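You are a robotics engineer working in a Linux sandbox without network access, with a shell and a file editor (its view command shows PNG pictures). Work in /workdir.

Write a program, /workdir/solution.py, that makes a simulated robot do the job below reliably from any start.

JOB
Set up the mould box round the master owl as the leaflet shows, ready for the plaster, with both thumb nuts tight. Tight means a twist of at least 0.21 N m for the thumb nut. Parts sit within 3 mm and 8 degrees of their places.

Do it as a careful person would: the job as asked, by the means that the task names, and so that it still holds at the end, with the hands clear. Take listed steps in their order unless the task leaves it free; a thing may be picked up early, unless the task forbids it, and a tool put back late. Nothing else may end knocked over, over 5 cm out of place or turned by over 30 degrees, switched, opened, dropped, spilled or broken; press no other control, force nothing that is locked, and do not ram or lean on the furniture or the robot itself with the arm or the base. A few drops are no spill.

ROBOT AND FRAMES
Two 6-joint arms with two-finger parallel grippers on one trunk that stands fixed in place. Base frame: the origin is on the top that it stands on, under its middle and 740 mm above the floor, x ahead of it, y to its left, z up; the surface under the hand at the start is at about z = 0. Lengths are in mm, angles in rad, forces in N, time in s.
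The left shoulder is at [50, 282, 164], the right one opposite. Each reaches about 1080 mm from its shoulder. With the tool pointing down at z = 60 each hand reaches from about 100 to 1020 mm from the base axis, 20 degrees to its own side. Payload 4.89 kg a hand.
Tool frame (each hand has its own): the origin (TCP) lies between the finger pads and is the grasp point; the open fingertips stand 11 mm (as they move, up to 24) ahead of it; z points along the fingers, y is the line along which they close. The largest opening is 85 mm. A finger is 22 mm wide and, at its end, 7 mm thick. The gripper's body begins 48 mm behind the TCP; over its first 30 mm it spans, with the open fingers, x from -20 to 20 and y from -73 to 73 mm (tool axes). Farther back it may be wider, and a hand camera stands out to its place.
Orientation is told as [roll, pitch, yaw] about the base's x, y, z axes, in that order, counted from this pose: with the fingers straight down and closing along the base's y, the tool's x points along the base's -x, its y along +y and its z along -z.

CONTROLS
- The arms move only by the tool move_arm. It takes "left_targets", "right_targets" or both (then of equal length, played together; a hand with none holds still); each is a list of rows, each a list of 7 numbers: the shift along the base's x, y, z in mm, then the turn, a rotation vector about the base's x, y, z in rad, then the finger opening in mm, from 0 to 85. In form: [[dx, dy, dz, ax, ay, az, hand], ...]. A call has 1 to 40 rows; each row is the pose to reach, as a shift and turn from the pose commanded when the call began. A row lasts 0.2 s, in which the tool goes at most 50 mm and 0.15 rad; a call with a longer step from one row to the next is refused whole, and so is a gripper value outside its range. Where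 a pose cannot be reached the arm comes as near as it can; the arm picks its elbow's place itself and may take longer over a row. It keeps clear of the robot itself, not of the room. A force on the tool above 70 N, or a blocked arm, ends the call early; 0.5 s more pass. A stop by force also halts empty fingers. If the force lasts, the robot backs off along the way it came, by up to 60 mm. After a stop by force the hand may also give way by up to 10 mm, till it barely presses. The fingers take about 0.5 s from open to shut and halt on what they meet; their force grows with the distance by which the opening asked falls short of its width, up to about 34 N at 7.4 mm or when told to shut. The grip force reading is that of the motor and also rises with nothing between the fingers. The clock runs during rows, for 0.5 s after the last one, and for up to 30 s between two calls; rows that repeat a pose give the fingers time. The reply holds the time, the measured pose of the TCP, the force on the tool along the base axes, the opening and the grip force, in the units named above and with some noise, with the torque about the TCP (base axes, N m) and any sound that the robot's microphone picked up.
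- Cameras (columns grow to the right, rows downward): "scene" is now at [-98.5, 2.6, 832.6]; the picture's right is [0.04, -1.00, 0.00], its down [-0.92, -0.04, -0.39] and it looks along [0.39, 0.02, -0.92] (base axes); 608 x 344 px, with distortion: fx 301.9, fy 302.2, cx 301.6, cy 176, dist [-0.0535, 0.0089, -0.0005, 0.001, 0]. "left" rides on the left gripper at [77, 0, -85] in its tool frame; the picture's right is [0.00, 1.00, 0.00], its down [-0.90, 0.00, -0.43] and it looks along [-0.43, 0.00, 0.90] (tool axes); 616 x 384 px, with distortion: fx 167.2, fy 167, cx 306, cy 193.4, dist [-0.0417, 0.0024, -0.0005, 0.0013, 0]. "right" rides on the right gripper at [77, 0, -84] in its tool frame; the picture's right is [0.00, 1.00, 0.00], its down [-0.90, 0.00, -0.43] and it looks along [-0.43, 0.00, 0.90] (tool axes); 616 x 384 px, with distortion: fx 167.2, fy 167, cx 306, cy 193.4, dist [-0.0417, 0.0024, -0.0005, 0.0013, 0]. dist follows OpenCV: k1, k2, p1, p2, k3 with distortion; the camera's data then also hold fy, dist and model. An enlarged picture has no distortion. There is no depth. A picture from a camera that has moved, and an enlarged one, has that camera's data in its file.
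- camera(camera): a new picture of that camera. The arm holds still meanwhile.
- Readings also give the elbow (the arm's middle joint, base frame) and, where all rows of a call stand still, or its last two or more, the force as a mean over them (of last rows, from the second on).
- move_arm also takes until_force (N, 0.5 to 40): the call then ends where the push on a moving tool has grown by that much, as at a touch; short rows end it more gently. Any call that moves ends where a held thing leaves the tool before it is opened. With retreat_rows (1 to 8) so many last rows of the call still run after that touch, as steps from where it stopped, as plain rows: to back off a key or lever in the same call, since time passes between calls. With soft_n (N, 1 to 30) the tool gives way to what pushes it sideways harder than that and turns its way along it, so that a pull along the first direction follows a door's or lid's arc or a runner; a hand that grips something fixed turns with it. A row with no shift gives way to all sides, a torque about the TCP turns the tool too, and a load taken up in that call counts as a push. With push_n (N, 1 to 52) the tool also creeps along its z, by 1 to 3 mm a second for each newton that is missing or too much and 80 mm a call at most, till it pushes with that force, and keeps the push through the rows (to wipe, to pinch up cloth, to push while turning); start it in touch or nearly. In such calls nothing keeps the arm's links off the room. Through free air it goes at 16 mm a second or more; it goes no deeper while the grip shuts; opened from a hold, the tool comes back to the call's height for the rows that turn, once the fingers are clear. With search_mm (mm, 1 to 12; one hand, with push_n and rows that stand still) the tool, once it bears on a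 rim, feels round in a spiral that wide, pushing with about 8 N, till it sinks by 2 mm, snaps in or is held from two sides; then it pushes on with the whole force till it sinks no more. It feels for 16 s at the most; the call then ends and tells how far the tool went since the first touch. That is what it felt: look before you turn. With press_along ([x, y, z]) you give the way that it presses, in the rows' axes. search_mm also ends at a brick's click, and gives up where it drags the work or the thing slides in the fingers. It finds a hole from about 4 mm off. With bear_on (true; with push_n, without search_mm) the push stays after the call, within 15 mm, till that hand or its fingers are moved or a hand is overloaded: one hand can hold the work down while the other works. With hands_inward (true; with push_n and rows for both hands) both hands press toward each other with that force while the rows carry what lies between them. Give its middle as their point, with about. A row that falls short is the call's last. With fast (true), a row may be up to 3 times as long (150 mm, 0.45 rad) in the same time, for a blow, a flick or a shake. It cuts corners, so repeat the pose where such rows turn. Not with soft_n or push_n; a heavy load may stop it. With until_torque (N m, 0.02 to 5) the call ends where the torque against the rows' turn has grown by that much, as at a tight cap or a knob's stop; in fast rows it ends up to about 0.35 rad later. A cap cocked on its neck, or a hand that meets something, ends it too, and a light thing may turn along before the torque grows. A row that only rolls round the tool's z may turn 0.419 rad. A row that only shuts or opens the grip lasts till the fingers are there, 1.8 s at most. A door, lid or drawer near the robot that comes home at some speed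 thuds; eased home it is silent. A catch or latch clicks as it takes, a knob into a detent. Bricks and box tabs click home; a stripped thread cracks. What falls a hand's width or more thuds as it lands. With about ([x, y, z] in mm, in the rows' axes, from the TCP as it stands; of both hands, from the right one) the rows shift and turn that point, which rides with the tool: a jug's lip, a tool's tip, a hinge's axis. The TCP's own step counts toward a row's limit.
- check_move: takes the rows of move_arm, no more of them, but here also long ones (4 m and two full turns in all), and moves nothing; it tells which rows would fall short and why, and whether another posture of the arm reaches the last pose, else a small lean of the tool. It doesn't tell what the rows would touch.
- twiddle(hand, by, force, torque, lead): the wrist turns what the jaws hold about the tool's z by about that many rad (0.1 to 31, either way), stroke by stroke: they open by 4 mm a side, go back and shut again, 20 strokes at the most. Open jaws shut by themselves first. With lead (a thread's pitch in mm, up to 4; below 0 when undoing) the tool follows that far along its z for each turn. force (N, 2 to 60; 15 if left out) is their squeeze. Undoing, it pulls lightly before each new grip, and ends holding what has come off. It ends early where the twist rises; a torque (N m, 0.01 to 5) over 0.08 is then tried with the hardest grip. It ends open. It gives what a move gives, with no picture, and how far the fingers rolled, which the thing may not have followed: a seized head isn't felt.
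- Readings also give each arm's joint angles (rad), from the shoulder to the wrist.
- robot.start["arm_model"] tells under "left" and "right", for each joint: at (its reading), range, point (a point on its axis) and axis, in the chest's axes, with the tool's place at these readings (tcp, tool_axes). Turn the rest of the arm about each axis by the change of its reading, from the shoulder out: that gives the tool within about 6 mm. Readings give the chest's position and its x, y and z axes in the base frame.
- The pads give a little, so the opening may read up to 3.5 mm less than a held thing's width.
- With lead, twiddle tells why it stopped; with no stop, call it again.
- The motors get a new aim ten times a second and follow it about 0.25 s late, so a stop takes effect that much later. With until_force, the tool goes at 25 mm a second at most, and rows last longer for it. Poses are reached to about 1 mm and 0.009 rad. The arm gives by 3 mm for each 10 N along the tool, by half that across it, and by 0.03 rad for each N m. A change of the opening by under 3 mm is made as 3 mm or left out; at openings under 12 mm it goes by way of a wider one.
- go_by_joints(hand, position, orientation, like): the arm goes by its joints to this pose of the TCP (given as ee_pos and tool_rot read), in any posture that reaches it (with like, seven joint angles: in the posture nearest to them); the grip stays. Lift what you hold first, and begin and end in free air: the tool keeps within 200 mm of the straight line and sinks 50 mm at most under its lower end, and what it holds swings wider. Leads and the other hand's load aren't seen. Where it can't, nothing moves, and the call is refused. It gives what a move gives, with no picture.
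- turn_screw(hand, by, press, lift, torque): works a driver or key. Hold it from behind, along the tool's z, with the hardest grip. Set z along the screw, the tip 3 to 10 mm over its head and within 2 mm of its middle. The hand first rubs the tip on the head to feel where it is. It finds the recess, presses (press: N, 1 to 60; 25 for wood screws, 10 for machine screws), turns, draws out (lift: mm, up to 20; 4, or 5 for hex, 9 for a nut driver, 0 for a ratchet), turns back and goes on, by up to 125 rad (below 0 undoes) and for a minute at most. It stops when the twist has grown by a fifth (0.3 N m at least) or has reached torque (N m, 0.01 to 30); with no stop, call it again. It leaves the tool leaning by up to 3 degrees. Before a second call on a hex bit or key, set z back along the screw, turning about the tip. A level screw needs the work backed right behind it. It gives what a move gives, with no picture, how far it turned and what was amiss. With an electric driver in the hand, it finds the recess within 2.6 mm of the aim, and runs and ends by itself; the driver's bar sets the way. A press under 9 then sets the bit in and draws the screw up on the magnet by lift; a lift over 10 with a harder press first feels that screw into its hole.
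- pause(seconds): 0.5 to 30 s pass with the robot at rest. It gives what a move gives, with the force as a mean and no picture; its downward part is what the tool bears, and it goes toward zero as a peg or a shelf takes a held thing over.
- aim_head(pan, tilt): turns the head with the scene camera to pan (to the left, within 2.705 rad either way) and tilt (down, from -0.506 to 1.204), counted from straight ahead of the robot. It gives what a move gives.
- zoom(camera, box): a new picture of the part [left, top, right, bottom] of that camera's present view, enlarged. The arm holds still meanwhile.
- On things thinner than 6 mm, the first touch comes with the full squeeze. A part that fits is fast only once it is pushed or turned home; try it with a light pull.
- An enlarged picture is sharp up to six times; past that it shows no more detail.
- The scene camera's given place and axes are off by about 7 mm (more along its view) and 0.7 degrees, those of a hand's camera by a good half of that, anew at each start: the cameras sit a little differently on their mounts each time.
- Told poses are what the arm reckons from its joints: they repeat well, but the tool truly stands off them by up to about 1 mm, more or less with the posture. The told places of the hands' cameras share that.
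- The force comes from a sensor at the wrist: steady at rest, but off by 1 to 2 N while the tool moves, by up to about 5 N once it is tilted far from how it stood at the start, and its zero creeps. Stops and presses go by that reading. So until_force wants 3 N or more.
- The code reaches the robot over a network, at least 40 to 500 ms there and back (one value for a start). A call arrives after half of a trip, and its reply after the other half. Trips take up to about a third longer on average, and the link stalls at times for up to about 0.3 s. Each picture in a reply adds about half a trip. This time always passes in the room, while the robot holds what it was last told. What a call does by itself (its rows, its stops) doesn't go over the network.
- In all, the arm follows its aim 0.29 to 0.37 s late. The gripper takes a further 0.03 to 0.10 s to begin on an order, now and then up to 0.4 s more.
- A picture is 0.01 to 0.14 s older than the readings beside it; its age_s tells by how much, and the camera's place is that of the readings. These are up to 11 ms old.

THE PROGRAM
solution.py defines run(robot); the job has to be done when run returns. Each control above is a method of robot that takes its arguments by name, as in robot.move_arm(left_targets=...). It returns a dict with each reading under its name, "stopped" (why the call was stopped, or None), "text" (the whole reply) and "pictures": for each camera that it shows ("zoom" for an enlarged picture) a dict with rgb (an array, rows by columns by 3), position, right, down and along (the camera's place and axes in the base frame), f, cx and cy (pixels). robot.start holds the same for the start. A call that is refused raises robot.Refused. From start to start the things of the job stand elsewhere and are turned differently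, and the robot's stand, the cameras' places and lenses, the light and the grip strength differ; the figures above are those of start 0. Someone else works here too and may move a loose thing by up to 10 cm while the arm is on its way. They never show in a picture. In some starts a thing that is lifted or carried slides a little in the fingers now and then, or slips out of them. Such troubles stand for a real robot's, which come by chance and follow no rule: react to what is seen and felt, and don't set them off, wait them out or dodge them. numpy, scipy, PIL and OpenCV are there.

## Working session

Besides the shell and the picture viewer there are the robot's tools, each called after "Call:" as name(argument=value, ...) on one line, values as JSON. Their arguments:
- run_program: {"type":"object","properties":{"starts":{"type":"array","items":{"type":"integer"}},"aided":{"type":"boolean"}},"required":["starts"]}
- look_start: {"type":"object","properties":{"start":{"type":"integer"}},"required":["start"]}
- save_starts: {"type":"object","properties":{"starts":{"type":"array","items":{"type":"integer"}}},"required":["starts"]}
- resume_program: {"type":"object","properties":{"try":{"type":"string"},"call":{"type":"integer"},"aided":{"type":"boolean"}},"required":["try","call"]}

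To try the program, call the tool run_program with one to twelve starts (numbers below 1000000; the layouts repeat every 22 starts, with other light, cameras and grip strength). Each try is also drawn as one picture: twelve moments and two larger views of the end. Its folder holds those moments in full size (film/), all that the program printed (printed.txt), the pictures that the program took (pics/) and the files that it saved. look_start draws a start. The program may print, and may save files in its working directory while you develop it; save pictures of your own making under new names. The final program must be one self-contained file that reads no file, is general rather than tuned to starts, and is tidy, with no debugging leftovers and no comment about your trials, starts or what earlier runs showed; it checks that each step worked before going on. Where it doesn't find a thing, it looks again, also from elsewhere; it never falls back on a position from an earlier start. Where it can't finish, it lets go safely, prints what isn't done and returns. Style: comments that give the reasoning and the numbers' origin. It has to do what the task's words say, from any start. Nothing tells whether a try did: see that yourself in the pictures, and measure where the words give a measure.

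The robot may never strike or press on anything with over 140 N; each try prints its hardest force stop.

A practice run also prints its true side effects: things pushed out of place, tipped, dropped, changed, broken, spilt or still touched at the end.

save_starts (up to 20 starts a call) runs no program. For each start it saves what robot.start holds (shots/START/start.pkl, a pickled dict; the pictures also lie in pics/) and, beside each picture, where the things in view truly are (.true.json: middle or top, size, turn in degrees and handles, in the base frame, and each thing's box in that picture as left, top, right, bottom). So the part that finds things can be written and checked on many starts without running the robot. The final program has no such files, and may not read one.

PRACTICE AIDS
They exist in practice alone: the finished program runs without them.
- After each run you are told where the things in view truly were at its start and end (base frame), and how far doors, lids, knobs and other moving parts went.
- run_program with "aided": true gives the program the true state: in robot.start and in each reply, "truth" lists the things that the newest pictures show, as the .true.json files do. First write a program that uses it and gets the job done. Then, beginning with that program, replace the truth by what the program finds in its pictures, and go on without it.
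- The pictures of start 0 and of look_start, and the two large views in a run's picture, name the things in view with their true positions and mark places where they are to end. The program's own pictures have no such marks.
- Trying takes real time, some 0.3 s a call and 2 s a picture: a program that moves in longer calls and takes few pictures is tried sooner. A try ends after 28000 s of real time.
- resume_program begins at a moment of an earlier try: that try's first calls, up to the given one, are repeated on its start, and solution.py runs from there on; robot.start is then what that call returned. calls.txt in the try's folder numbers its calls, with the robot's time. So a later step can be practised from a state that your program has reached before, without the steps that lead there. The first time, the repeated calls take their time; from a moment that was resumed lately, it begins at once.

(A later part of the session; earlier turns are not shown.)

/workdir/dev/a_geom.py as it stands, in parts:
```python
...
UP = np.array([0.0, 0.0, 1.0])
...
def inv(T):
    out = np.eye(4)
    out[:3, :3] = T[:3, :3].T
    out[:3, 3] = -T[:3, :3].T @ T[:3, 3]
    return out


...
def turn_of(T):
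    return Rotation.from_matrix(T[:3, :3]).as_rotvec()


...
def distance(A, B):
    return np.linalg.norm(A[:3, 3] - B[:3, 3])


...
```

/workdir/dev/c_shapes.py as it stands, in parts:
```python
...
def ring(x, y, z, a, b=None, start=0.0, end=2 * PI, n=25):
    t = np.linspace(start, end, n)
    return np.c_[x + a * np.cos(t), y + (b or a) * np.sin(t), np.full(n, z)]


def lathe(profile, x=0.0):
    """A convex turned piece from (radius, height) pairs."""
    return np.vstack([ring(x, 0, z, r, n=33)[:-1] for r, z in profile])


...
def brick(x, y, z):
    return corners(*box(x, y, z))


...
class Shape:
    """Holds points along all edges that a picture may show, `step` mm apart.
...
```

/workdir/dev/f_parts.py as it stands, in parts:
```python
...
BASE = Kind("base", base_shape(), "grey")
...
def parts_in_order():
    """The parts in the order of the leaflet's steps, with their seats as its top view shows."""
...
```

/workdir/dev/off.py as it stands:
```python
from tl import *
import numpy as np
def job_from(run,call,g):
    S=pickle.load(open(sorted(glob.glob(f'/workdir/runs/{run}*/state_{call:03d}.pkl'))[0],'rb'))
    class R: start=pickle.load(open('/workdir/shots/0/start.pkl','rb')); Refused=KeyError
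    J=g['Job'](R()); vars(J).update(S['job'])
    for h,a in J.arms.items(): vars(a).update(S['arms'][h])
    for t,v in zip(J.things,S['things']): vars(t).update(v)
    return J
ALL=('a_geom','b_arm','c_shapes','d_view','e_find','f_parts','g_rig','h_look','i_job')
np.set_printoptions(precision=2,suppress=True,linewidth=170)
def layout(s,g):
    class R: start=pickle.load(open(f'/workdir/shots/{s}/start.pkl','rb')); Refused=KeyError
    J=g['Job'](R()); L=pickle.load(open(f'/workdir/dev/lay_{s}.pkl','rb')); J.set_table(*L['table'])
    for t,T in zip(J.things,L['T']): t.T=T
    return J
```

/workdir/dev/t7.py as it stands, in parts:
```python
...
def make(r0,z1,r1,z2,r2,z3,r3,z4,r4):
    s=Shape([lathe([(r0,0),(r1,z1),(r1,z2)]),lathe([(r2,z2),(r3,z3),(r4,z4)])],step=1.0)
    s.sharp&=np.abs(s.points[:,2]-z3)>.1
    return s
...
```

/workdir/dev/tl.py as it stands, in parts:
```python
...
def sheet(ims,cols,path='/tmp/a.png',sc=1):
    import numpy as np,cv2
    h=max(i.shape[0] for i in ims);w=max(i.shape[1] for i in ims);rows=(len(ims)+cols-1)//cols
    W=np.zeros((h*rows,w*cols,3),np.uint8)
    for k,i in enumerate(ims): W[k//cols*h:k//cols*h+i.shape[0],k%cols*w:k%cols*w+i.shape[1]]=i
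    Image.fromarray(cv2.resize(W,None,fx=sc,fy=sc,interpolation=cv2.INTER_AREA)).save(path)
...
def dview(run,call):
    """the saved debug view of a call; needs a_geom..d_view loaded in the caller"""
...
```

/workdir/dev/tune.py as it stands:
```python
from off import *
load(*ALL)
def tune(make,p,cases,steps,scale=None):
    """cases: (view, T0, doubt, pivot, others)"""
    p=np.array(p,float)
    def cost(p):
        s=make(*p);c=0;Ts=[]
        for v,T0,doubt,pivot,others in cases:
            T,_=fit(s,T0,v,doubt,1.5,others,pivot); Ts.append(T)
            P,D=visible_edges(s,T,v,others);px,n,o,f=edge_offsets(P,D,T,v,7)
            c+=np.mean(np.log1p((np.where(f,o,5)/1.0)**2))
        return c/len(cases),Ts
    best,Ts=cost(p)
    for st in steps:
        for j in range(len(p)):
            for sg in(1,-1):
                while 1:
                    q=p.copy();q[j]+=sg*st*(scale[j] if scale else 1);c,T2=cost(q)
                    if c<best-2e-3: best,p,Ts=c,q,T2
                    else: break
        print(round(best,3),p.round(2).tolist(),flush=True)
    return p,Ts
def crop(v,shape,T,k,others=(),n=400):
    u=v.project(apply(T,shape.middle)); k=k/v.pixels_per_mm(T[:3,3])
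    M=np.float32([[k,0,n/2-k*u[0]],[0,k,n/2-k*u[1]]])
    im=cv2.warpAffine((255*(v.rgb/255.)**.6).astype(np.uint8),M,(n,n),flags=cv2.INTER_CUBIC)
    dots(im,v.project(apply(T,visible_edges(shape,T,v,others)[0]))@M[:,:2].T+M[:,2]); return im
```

View /tmp/a.png

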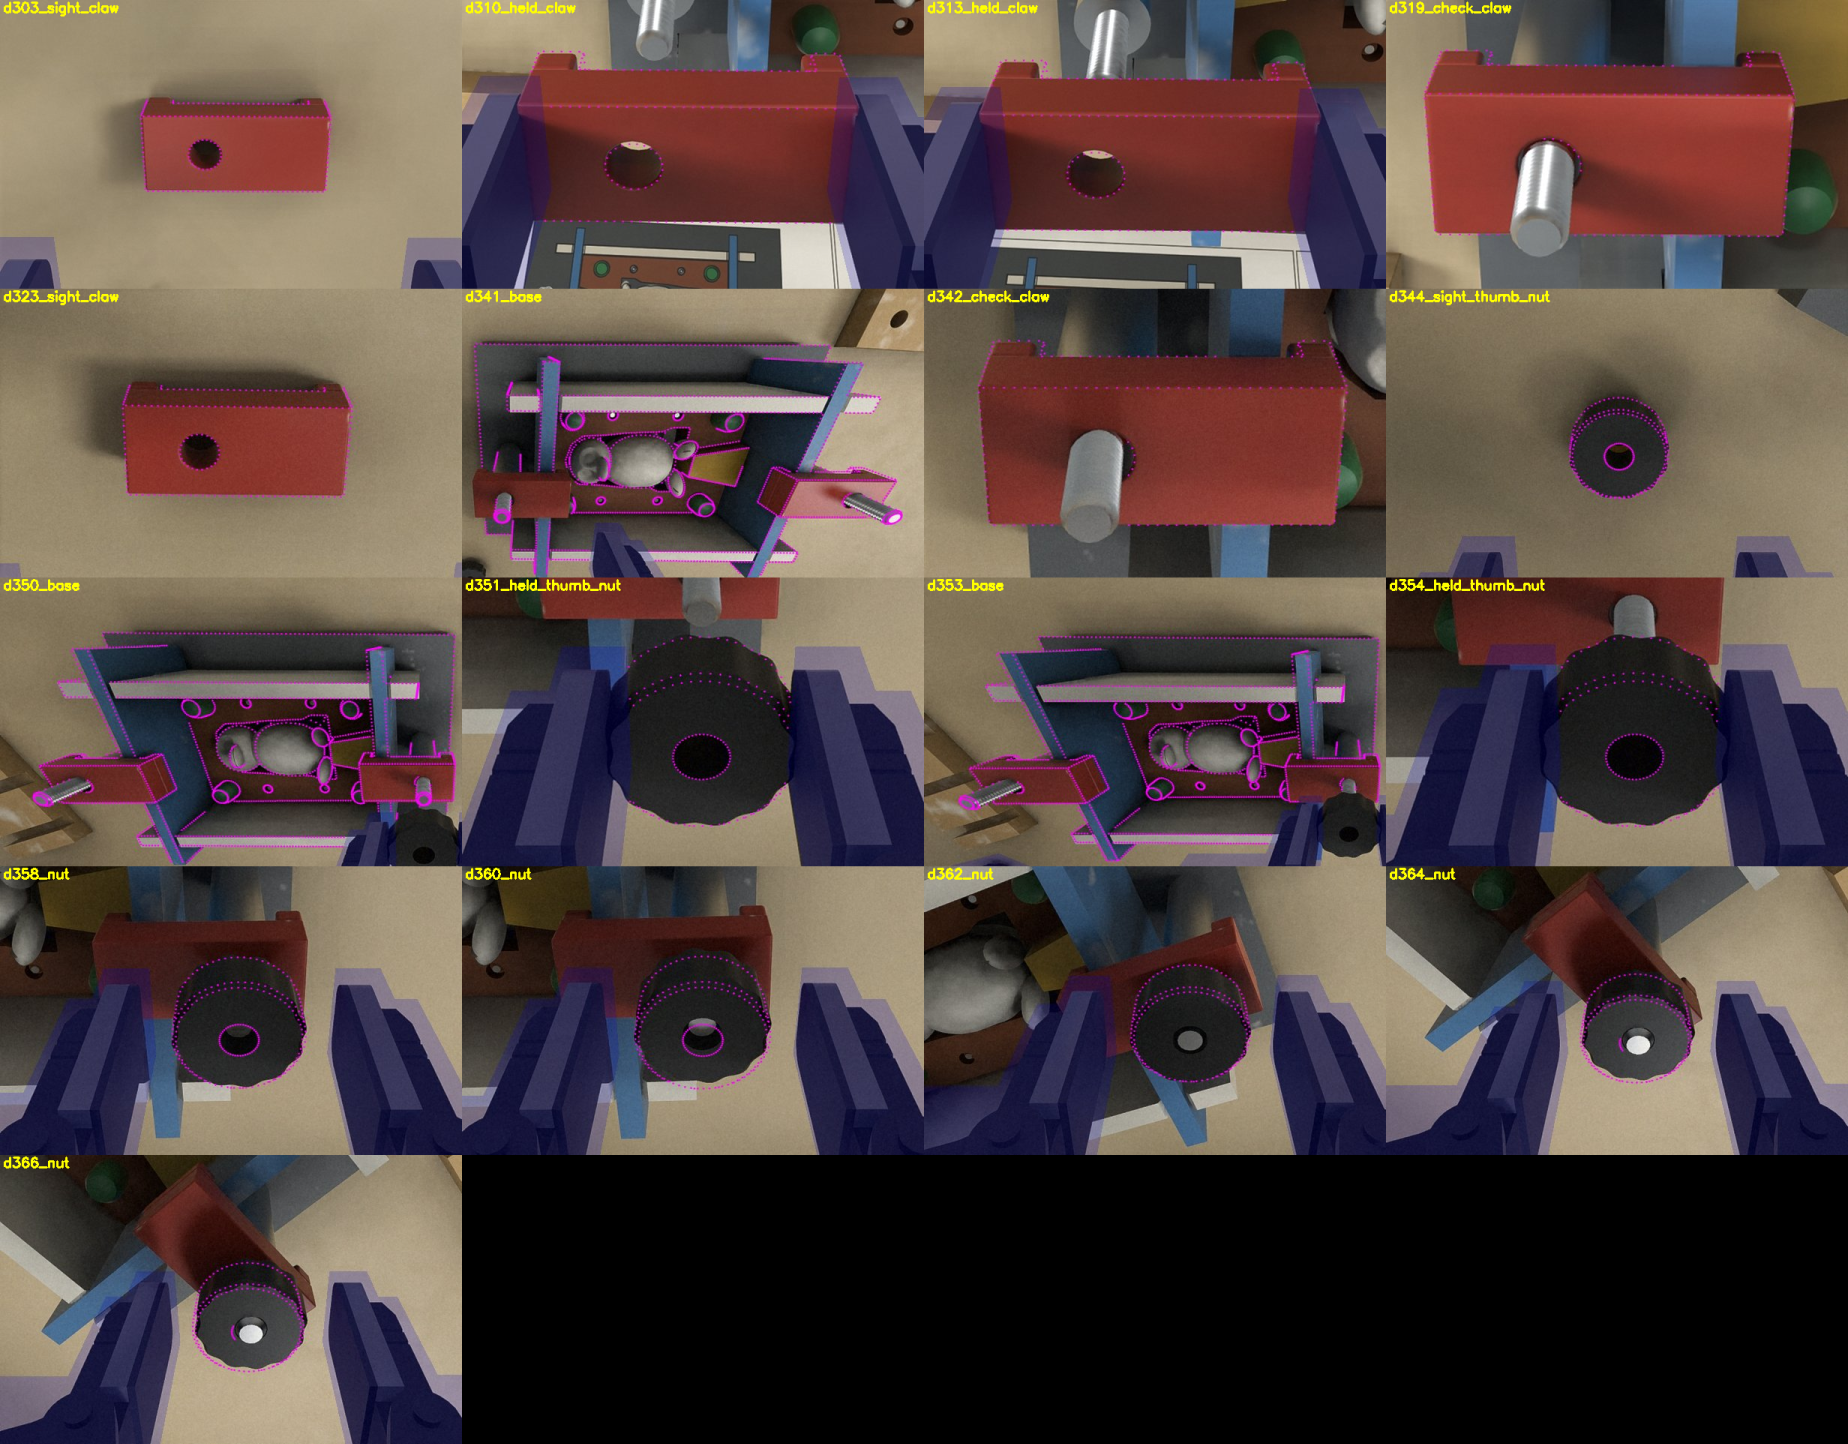

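```bash
cd /workdir/dev; ls ../runs/014*/ | grep -E "pkl" | grep -E "claw|nut|owl" | tr '\n' ' '; cat > t8.py <<'E'
from tune import *
def cases_of(run,name,tab=(2,2,.3,1e-4,1e-4,.03),hand=(1.5,1,.3,.003,.01,.01),chk=(1,1,.2,.005,.005,.03)):
    out=[]
    for f in sorted(glob.glob(f'/workdir/runs/{run}*/d*_{name}.pkl')):
        c=int(f.split('/')[-1][1:4]); v,d=dview(run,c); i=d['focus'][0]
        if d['things'][i][1] is None: continue
        if 'sight' in f: out.append((v,d['things'][i][1],tab,None,()))
        elif 'held' in f and not any(k for k in glob.glob(f'/workdir/runs/{run}*/d{c-3:03d}_held*')):
            tool=min((a[0] for a in d['arms'].values()),key=lambda t:distance(t,d['before'][i])); out.append((v,d['before'][i],hand,tool,()))
        elif 'check' in f:
            T=d['things'][i][1].copy(); base=d['things'][1][1]; T[2,3]=(base@parts_in_order()[i-4].seat)[2,3]
            out.append((v,T,chk,None,[(BASE.shape,base)]))
    return out
def show(make,p,cases,Ts,k):
    for c,T in zip(cases,Ts): D=inv(c[1])@T; print(D[:3,3],turn_of(D)*1000)
    return [crop(c[0],make(*p),T,k,c[4]) for c,T in zip(cases,Ts)]
def claw(L,W,z0,z1,toe,heel,hx,hr,zb):
    return Shape([brick((-L,L),(-W,W),(z0,z1)),brick((-L,-toe),(-W,W),(zb,z0)),brick((heel,L),(-W,W),(zb,z0))],[(ring(hx,0,z1,hr),UP),(ring(hx,0,z0,hr),-UP)])
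def nut(z1,r,z2,hr,rb,c):
    return Shape([lathe([(rb,0),(rb,z1)]),lathe([(r,z1),(r,z2)])],[(ring(0,0,z2,hr,n=49),UP)])
if __name__=='__main__':
    cases=cases_of('014','claw'); p,Ts=tune(claw,(27,12,6,17,22,19,9,4.8,0),cases,(.4,.2,.1)); ims=show(claw,p,cases,Ts,6.5)
    cases=cases_of('014','thumb_nut'); p,Ts=tune(nut,(5.6,14.6,17,4.3,9,0),cases,(.4,.2,.1)); ims+=show(nut,p,cases,Ts,10)
    sheet(ims,4)
E
python t8.py
```

```text
d085_sight_owl.pkl d092_held_owl.pkl d095_held_owl.pkl d103_check_owl.pkl d303_sight_claw.pkl d310_held_claw.pkl d313_held_claw.pkl d319_check_claw.pkl d323_sight_claw.pkl d330_held_claw.pkl d333_held_claw.pkl d342_check_claw.pkl d344_sight_thumb_nut.pkl d351_held_thumb_nut.pkl d354_held_thumb_nut.pkl d358_nut.pkl d360_nut.pkl d362_nut.pkl d364_nut.pkl d366_nut.pkl 0.714 [27.0, 11.6, 5.6, 17.0, 22.4, 20.2, 9.0, 4.8, 0.0]
0.437 [26.8, 11.8, 6.0, 16.8, 22.6, 20.2, 9.0, 4.8, 0.2]
0.409 [26.8, 11.8, 5.8, 16.8, 22.6, 20.1, 9.0, 4.9, 0.3]
[-0.06 -0.04 -0.  ] [ 0.   -0.    0.62]
[-0.11 -1.17 -0.09] [-9.65  0.49 -2.66]
[ 0.02 -0.58  0.02] [ 0.8   0.37 -0.91]
[ 0.05 -0.06 -0.01] [-0. -0.  1.]
[ 0.59 -0.   -0.09] [-8.66 -0.32  0.15]
[-0.   -0.5   0.05] [ 2.63  0.27 -1.08]
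1.155 [6.0, 14.6, 17.0, 4.3, 9.0, 0.0]
1.155 [6.0, 14.6, 17.0, 4.3, 9.0, 0.0]
1.155 [6.0, 14.6, 17.0, 4.3, 9.0, 0.0]
[0.06 0.03 0.01] [ 0.   -0.   -4.98]
[-0.57  1.24  0.04] [-0.12  0.46 -0.14]
```

View /tmp/a.png

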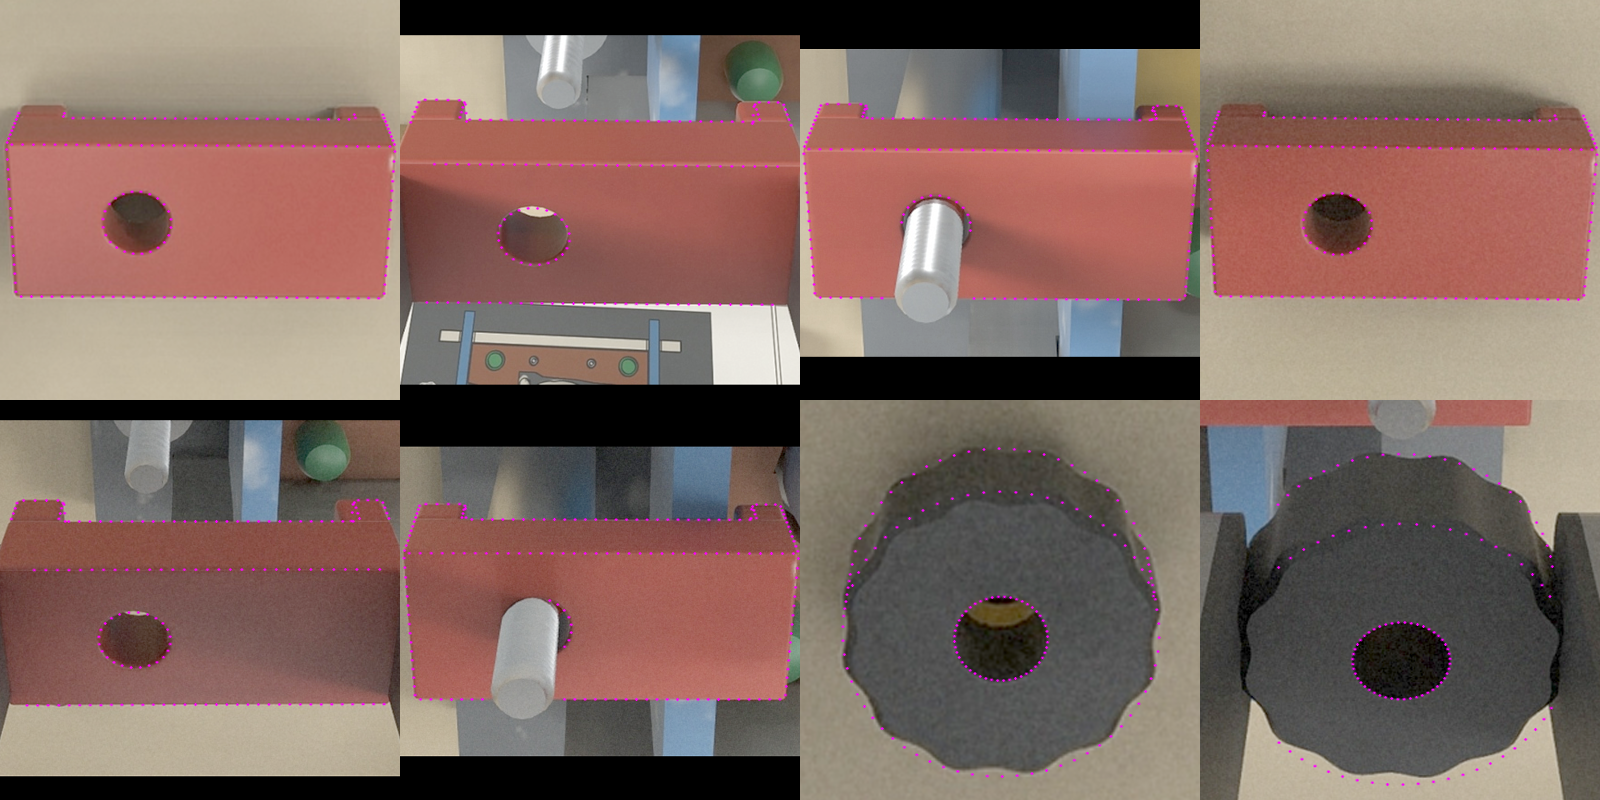

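```bash
cd /workdir/dev; wc -l *.py; cat build.sh; cat a_geom.py b_arm.py
```

```text
   122 a_geom.py
   168 b_arm.py
   185 c_shapes.py
    13 cov.py
   156 d_view.py
    17 e1.py
    39 e2.py
    46 e3.py
    41 e4.py
    12 e5.py
   120 e_find.py
    83 f_parts.py
   280 g_rig.py
   274 h_look.py
   268 i_job.py
    15 m1.py
    26 m2.py
    17 m3.py
    48 m4.py
    12 m5.py
    34 m6.py
    15 map.py
    69 meas.py
    23 mklay.py
     9 mont.py
    16 off.py
    26 s1.py
    32 s2.py
    27 s3.py
    10 sh.py
    23 t1.py
    11 t2.py
    10 t3.py
    13 t4.py
    12 t5.py
    11 t6.py
    13 t7.py
    24 t8.py
    22 tl.py
    13 top.py
    27 tune.py
    56 xlib.py
   117 z_debug.py
  2555 total
#!/bin/bash
cd /workdir/dev; cat a_geom.py b_arm.py c_shapes.py d_view.py e_find.py f_parts.py g_rig.py h_look.py i_job.py "$@" > ../solution.py; python -c "
import runpy,time;t=time.time();runpy.run_path('../solution.py');print('built',round(time.time()-t,1),'s')"; wc -l ../solution.py
import itertools
from collections import namedtuple

import cv2
import numpy as np
from scipy.optimize import least_squares
from scipy.spatial import ConvexHull
from scipy.spatial.transform import Rotation

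# ----------------------------------------------------------------------------
# Poses: 4 x 4 matrices, mm and rad.
# ----------------------------------------------------------------------------

PI = np.pi
UP = np.array([0.0, 0.0, 1.0])
TOOL_DOWN = np.diag([-1.0, 1.0, -1.0, 1.0])     # the tool's axes at roll = pitch = yaw = 0


def pose(shift=(0, 0, 0), turn=(0, 0, 0)):
    T = np.eye(4)
    T[:3, :3] = cv2.Rodrigues(np.array(turn, float))[0]
    T[:3, 3] = shift
    return T


def flat(x, y, yaw=0.0, z=0.0):
    return pose((x, y, z), (0, 0, yaw))


def inv(T):
    out = np.eye(4)
    out[:3, :3] = T[:3, :3].T
    out[:3, 3] = -T[:3, :3].T @ T[:3, 3]
    return out


def apply(T, points):
    return np.asarray(points, float) @ T[:3, :3].T + T[:3, 3]


def shifted(T, by):
    return pose(by) @ T


def turn_of(T):
    return Rotation.from_matrix(T[:3, :3]).as_rotvec()


def yaw_of(T):
    return np.arctan2(T[1, 0], T[0, 0])


def tilt_of(T):
    return np.arccos(np.clip(T[2, 2], -1, 1))


def distance(A, B):
    return np.linalg.norm(A[:3, 3] - B[:3, 3])


def angle(A, B):
    return np.linalg.norm(turn_of(inv(A) @ B))


def blend(A, B, share):
    """The pose that lies this share of the straight way from A to B."""
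    T = A @ pose(turn=share * turn_of(inv(A) @ B))
    T[:3, 3] = A[:3, 3] + share * (B[:3, 3] - A[:3, 3])
    return T


def unit(v):
    return v / np.maximum(np.linalg.norm(v, axis=-1, keepdims=True), 1e-9)


def box(x, y, z, round_=False):
    """A box from its ranges along the three axes, as (pose of its middle, half sizes, round).
    A round one stands for the upright cylinder in it."""
    ranges = np.array([x, y, z], float)
    return pose(ranges.mean(1)), np.abs(ranges[:, 1] - ranges[:, 0]) / 2, round_


def moved(T, boxes):
    return [(T @ frame, half, round_) for frame, half, round_ in boxes]


CUBE = np.array(list(itertools.product((-1.0, 1.0), repeat=3)))


def corners(frame, half, _=False):
    return apply(frame, CUBE * half)


class Boxes:
    """A set of boxes to keep clear of."""

    FAR = 60.0      # no margin that is asked for is as wide as this

    def __init__(self, boxes):
        frames = np.array([frame for frame, _, _ in boxes]).reshape(-1, 4, 4)
        self.half = np.array([half for _, half, _ in boxes]).reshape(-1, 3)
        self.round = np.array([round_ for _, _, round_ in boxes], bool)
        self.axes, self.middle = frames[:, :3, :3], frames[:, :3, 3]
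        self.extent = np.einsum("bij,bj->bi", np.abs(self.axes), self.half)

    def gap(self, balls):
        """For each row of balls (x, y, z, radius), its least distance to a box; below zero inside one."""
        points, radii = balls[..., :3], balls[..., 3]
        reach = self.extent + self.FAR + radii.max()
        near = ((points.min((0, 1)) < self.middle + reach) & (points.max((0, 1)) > self.middle - reach)).all(1)
        least = np.full(len(balls), self.FAR)
        for i in np.nonzero(near)[0]:
            local = np.abs((points - self.middle[i]) @ self.axes[i])
            x, y, z = np.moveaxis(local - self.half[i], -1, 0)
            across = np.hypot(local[..., 0], local[..., 1]) - self.half[i, 0] if self.round[i] else beyond(x, y)
            least = np.minimum(least, (beyond(across, z) - radii).min(1))
        return least


def beyond(a, b):
    """The distance from a corner's inside, for a point that lies a and b beyond its two faces."""
    return np.where((a > 0) & (b > 0), np.hypot(a, b), np.maximum(a, b))

# ----------------------------------------------------------------------------
# The arms' kinematics and bodies.
# The link lengths are read off robot.start["arm_model"]; the left arm is the
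# mirror image of the right one. Joints: pan, shoulder, elbow, three at the wrist.
# ----------------------------------------------------------------------------

SIDE = {"left": -1.0, "right": 1.0}
ARM_FOOT = np.array([60.0, -420.0, 164.0])      # the right arm's pan axis at shoulder height
UPPER_ARM, FOREARM, WRIST, WRIST_TO_TCP = 425.0, 392.0, 100.0, 242.0
OFFSET = 134.0                                  # the tool's plane lies this far beside the pan axis
# The told joint ranges, each less 0.05 to 0.1 rad. The elbow and the fifth joint
# also stay away from stretched, where rows of tool poses would be ambiguous.
JOINT_LOW = np.array([-2.88, -1.55, 0.30, -1.05, 0.45, -2.98])
JOINT_HIGH = np.array([2.88, 1.85, 2.81, 4.65, 2.69, 2.98])


def links(hand, q):
    """Axes and joint places for rows of joint angles, as of the right arm."""
    pan, lift, elbow, w1, w2, w3 = np.atleast_2d(q).T[:, :, None]
    ahead = np.hstack([np.cos(pan), np.sin(pan), 0 * pan])
    side = np.hstack([-np.sin(pan), np.cos(pan), 0 * pan])
    upper = np.sin(lift) * ahead + np.cos(lift) * UP
    fore = np.sin(lift + elbow) * ahead + np.cos(lift + elbow) * UP
    axis = np.cos(lift + elbow - w1) * ahead - np.sin(lift + elbow - w1) * UP
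    z = np.sin(w2) * np.cross(side, axis) + np.cos(w2) * side
    x = -np.cos(w3) * axis - np.sin(w3) * np.cross(z, axis)
    knee = ARM_FOOT + UPPER_ARM * upper
    wrist = knee + FOREARM * fore
    centre = wrist + OFFSET * side + WRIST * axis
    flip = np.array([1, SIDE[hand], 1])
    parts = dict(side=side, upper=upper, fore=fore, axis=axis, x=x, z=z, knee=knee,
                 wrist=wrist, centre=centre, foot=ARM_FOOT + 0 * knee)
    return {name: value * flip for name, value in parts.items()}


def tool_poses(hand, q):
    k = links(hand, q)
    T = np.tile(np.eye(4), (len(k["z"]), 1, 1))
    T[:, :3, 0], T[:, :3, 1], T[:, :3, 2] = k["x"], np.cross(k["z"], k["x"]), k["z"]
    T[:, :3, 3] = k["centre"] + WRIST_TO_TCP * k["z"]
    return T


def joints_for(hand, poses):
    """Joint angles for tool poses, elbow up; NaN where a pose is out of reach."""
    T = np.asarray(poses).reshape(-1, 4, 4)
    flip = np.array([1, SIDE[hand], 1])
    x, z = T[:, :3, 0] * flip, T[:, :3, 2] * flip
    centre = T[:, :3, 3] * flip - WRIST_TO_TCP * z - ARM_FOOT
    with np.errstate(invalid="ignore"):
        pan = (np.arctan2(centre[:, 1], centre[:, 0])
               - np.arcsin(OFFSET / np.hypot(centre[:, 0], centre[:, 1])))
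        ahead = np.stack([np.cos(pan), np.sin(pan), 0 * pan], 1)
        side = np.cross(UP, ahead)
        axis = unit(np.cross(z, side))
        wrist = centre - WRIST * axis
        out, high = (wrist * ahead).sum(1), wrist[:, 2]
        elbow = np.arccos((out ** 2 + high ** 2 - UPPER_ARM ** 2 - FOREARM ** 2)
                          / (2 * UPPER_ARM * FOREARM))
        lift = np.arctan2(out, high) - np.arctan2(FOREARM * np.sin(elbow),
                                                  UPPER_ARM + FOREARM * np.cos(elbow))
        w1 = lift + elbow - np.arctan2(-axis[:, 2], (axis * ahead).sum(1))
        w2 = np.arccos((z * side).sum(1))
        w3 = np.arctan2((np.cross(x, axis) * z).sum(1), -(axis * x).sum(1))
        q = np.stack([pan, lift, elbow, w1, w2, w3], 1)
        q[~((q >= JOINT_LOW) & (q <= JOINT_HIGH)).all(1)] = np.nan
    return q


def capsules(hand, q):
    """The arm's links as (name, one end, other end, radius), sized like a UR5e's."""
    k = links(hand, q)
    side, foot, knee, wrist, centre, z = (k[n] for n in ("side", "foot", "knee", "wrist", "centre", "z"))
    return [
        ("foot", foot - 160 * UP, foot - 130 * UP, 75),
        ("column", foot - 100 * UP, foot + 20 * UP, 60),
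        ("shoulder", foot + 38 * side, foot + 158 * side, 60),
        ("upper", foot + 138 * side, foot + 138 * side + 400 * k["upper"], 52),
        ("elbow", knee + 27 * side, knee + 147 * side, 58),
        ("fore", knee + 7 * side, wrist + 7 * side, 40),
        ("wrist1", wrist - 13 * side, wrist + 127 * side, 41),
        ("wrist2", centre - 110 * k["axis"], centre + 10 * k["axis"], 41),
        ("wrist3", centre - 20 * z, centre + 112 * z, 41),
    ]


def tip_reach(opening):
    """How far the fingertips stand ahead of the TCP. They swing on 57 mm links; this
    gives the told 11 mm when open and 24 mm when shut, and agrees with touching the table."""
    return np.sqrt(57.15 ** 2 - (opening / 2 - 5.1) ** 2) - 32.3


def hand_boxes(opening):
    """The gripper without its camera, in the tool frame, from the told sizes and from pictures of it."""
    half, tip = opening / 2, tip_reach(opening)
    boxes = [box((-15, 15), (-38, 38), (-105, -48)),
             box((-38, 38), (-38, 38), (-135, -103)),
             box((-55, -30), (-18, 18), (-122, -82))]
    for s in (-1, 1):
        boxes += [box((-11, 11), (s * half, s * (half + 7.5)), (tip - 38, tip)),
                  box((-7, 7), (s * half, s * (half + 14.5)), (tip - 42, tip - 6)),
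                  box((-17, 17), (s * (half + 2), s * (half + 34)), (tip - 66, tip - 42)),
                  box((-19, 19), (s * max(half - 14, 5), s * (62 + opening / 7.7)), (tip - 104, tip - 62))]
    return boxes


def hand_balls(opening):
    """The gripper as balls (x, y, z, radius) in the tool frame, for planning."""
    half, tip = opening / 2, tip_reach(opening)
    balls = [(0, 0, -66, 20), (0, 0, -90, 26), (0, 0, -122, 40), (-41, 0, -102, 25), (82, 0, -100, 21),
             (52, 0, -114, 12)]
    knuckle = np.array([half + 27.5, tip - 52])
    driver = np.array([61 + opening / 21, -67 - opening / 3.9])
    for s in (-1, 1):
        balls += [(x, s * (half + 3.75), tip - z, 4.2) for x in (-7.2, 0, 7.2) for z in (4, 11, 19, 28)]
        balls += [(0, s * (half + 8), tip - z, 7.5) for z in (13, 23, 33)]
        balls += [(x, s * (half + 11), tip - 46, 9) for x in (-10, 10)]
        balls += [(0, s * 27, -92, 19), (0, s * (half / 2 + 10), tip / 2 - 65, 19)]
        for share in (0, 0.33, 0.67, 1):
            y, z = knuckle + share * (driver - knuckle)
            balls += [(x, s * y, z, 9) for x in (-7, 7)]
    return np.array(balls)



def link_balls(links_):
    """Capsules as rows of balls, at most a radius apart."""
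    return np.stack([np.c_[a + share * (b - a), np.full(len(a), radius)] for _, a, b, radius in links_
                     for share in np.linspace(0, 1, int(np.linalg.norm(b[0] - a[0]) / radius) + 2)], 1)


def carried(tools, balls):
    """Balls that ride with the tool, one row of them for each tool pose."""
    points = balls[:, :3] @ tools[:, :3, :3].transpose(0, 2, 1) + tools[:, None, :3, 3]
    return np.concatenate([points, np.broadcast_to(balls[:, 3:], (*points.shape[:2], 1))], 2)


def link_gap(balls, links_):
    """For each row of balls, its least distance to these capsules."""
    least = np.inf
    for _, a, b, radius in links_:
        offset, axis = balls[..., :3] - a[:, None], (b - a)[:, None]
        share = np.clip((offset * axis).sum(2) / (axis * axis).sum(2), 0, 1)
        gaps = np.linalg.norm(offset - share[..., None] * axis, axis=2) - radius - balls[..., 3]
        least = np.minimum(least, gaps.min(1))
    return least


# The scene camera's mast, from pictures of it: a round foot, a plate and a leaning pole.
MAST = [box((-46, 46), (-46, 46), (0, 45), True), box((-80, 65), (-22, 22), (45, 115))] + moved(
    pose((-9, 0, 110), (0, -0.172, 0)), [box((-20, 20), (-20, 20), z, True) for z in ((0, 330), (330, 780))])
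BALL = unit(np.array([v for v in itertools.product((-1.0, 0.0, 1.0), repeat=3) if any(v)])) * 1.1


def robot_pieces(joints, openings, eye, slack):
    """Convex pieces that cover the robot as seen from `eye`. They are grown by 0.8 mm and by
    `slack` times their distance, for the camera's error. Links round the eye itself are left out."""
    def grow(point):
        return 0.8 + slack * np.linalg.norm(point - eye)

    boxes, pieces = MAST[:-1], []           # the pole's top is above or behind every camera's view
    for hand, q in joints.items():
        boxes += moved(tool_poses(hand, q)[0], hand_boxes(openings[hand]))
        for _, a, b, radius in capsules(hand, q):
            if min(np.linalg.norm(a - eye), np.linalg.norm(b - eye)) > 130:
                pieces.append(np.vstack([end + BALL * (radius + grow(end)) for end in (a, b)]))
    return pieces + [corners(frame, half + grow(frame[:3, 3])) for frame, half, _ in boxes]
```

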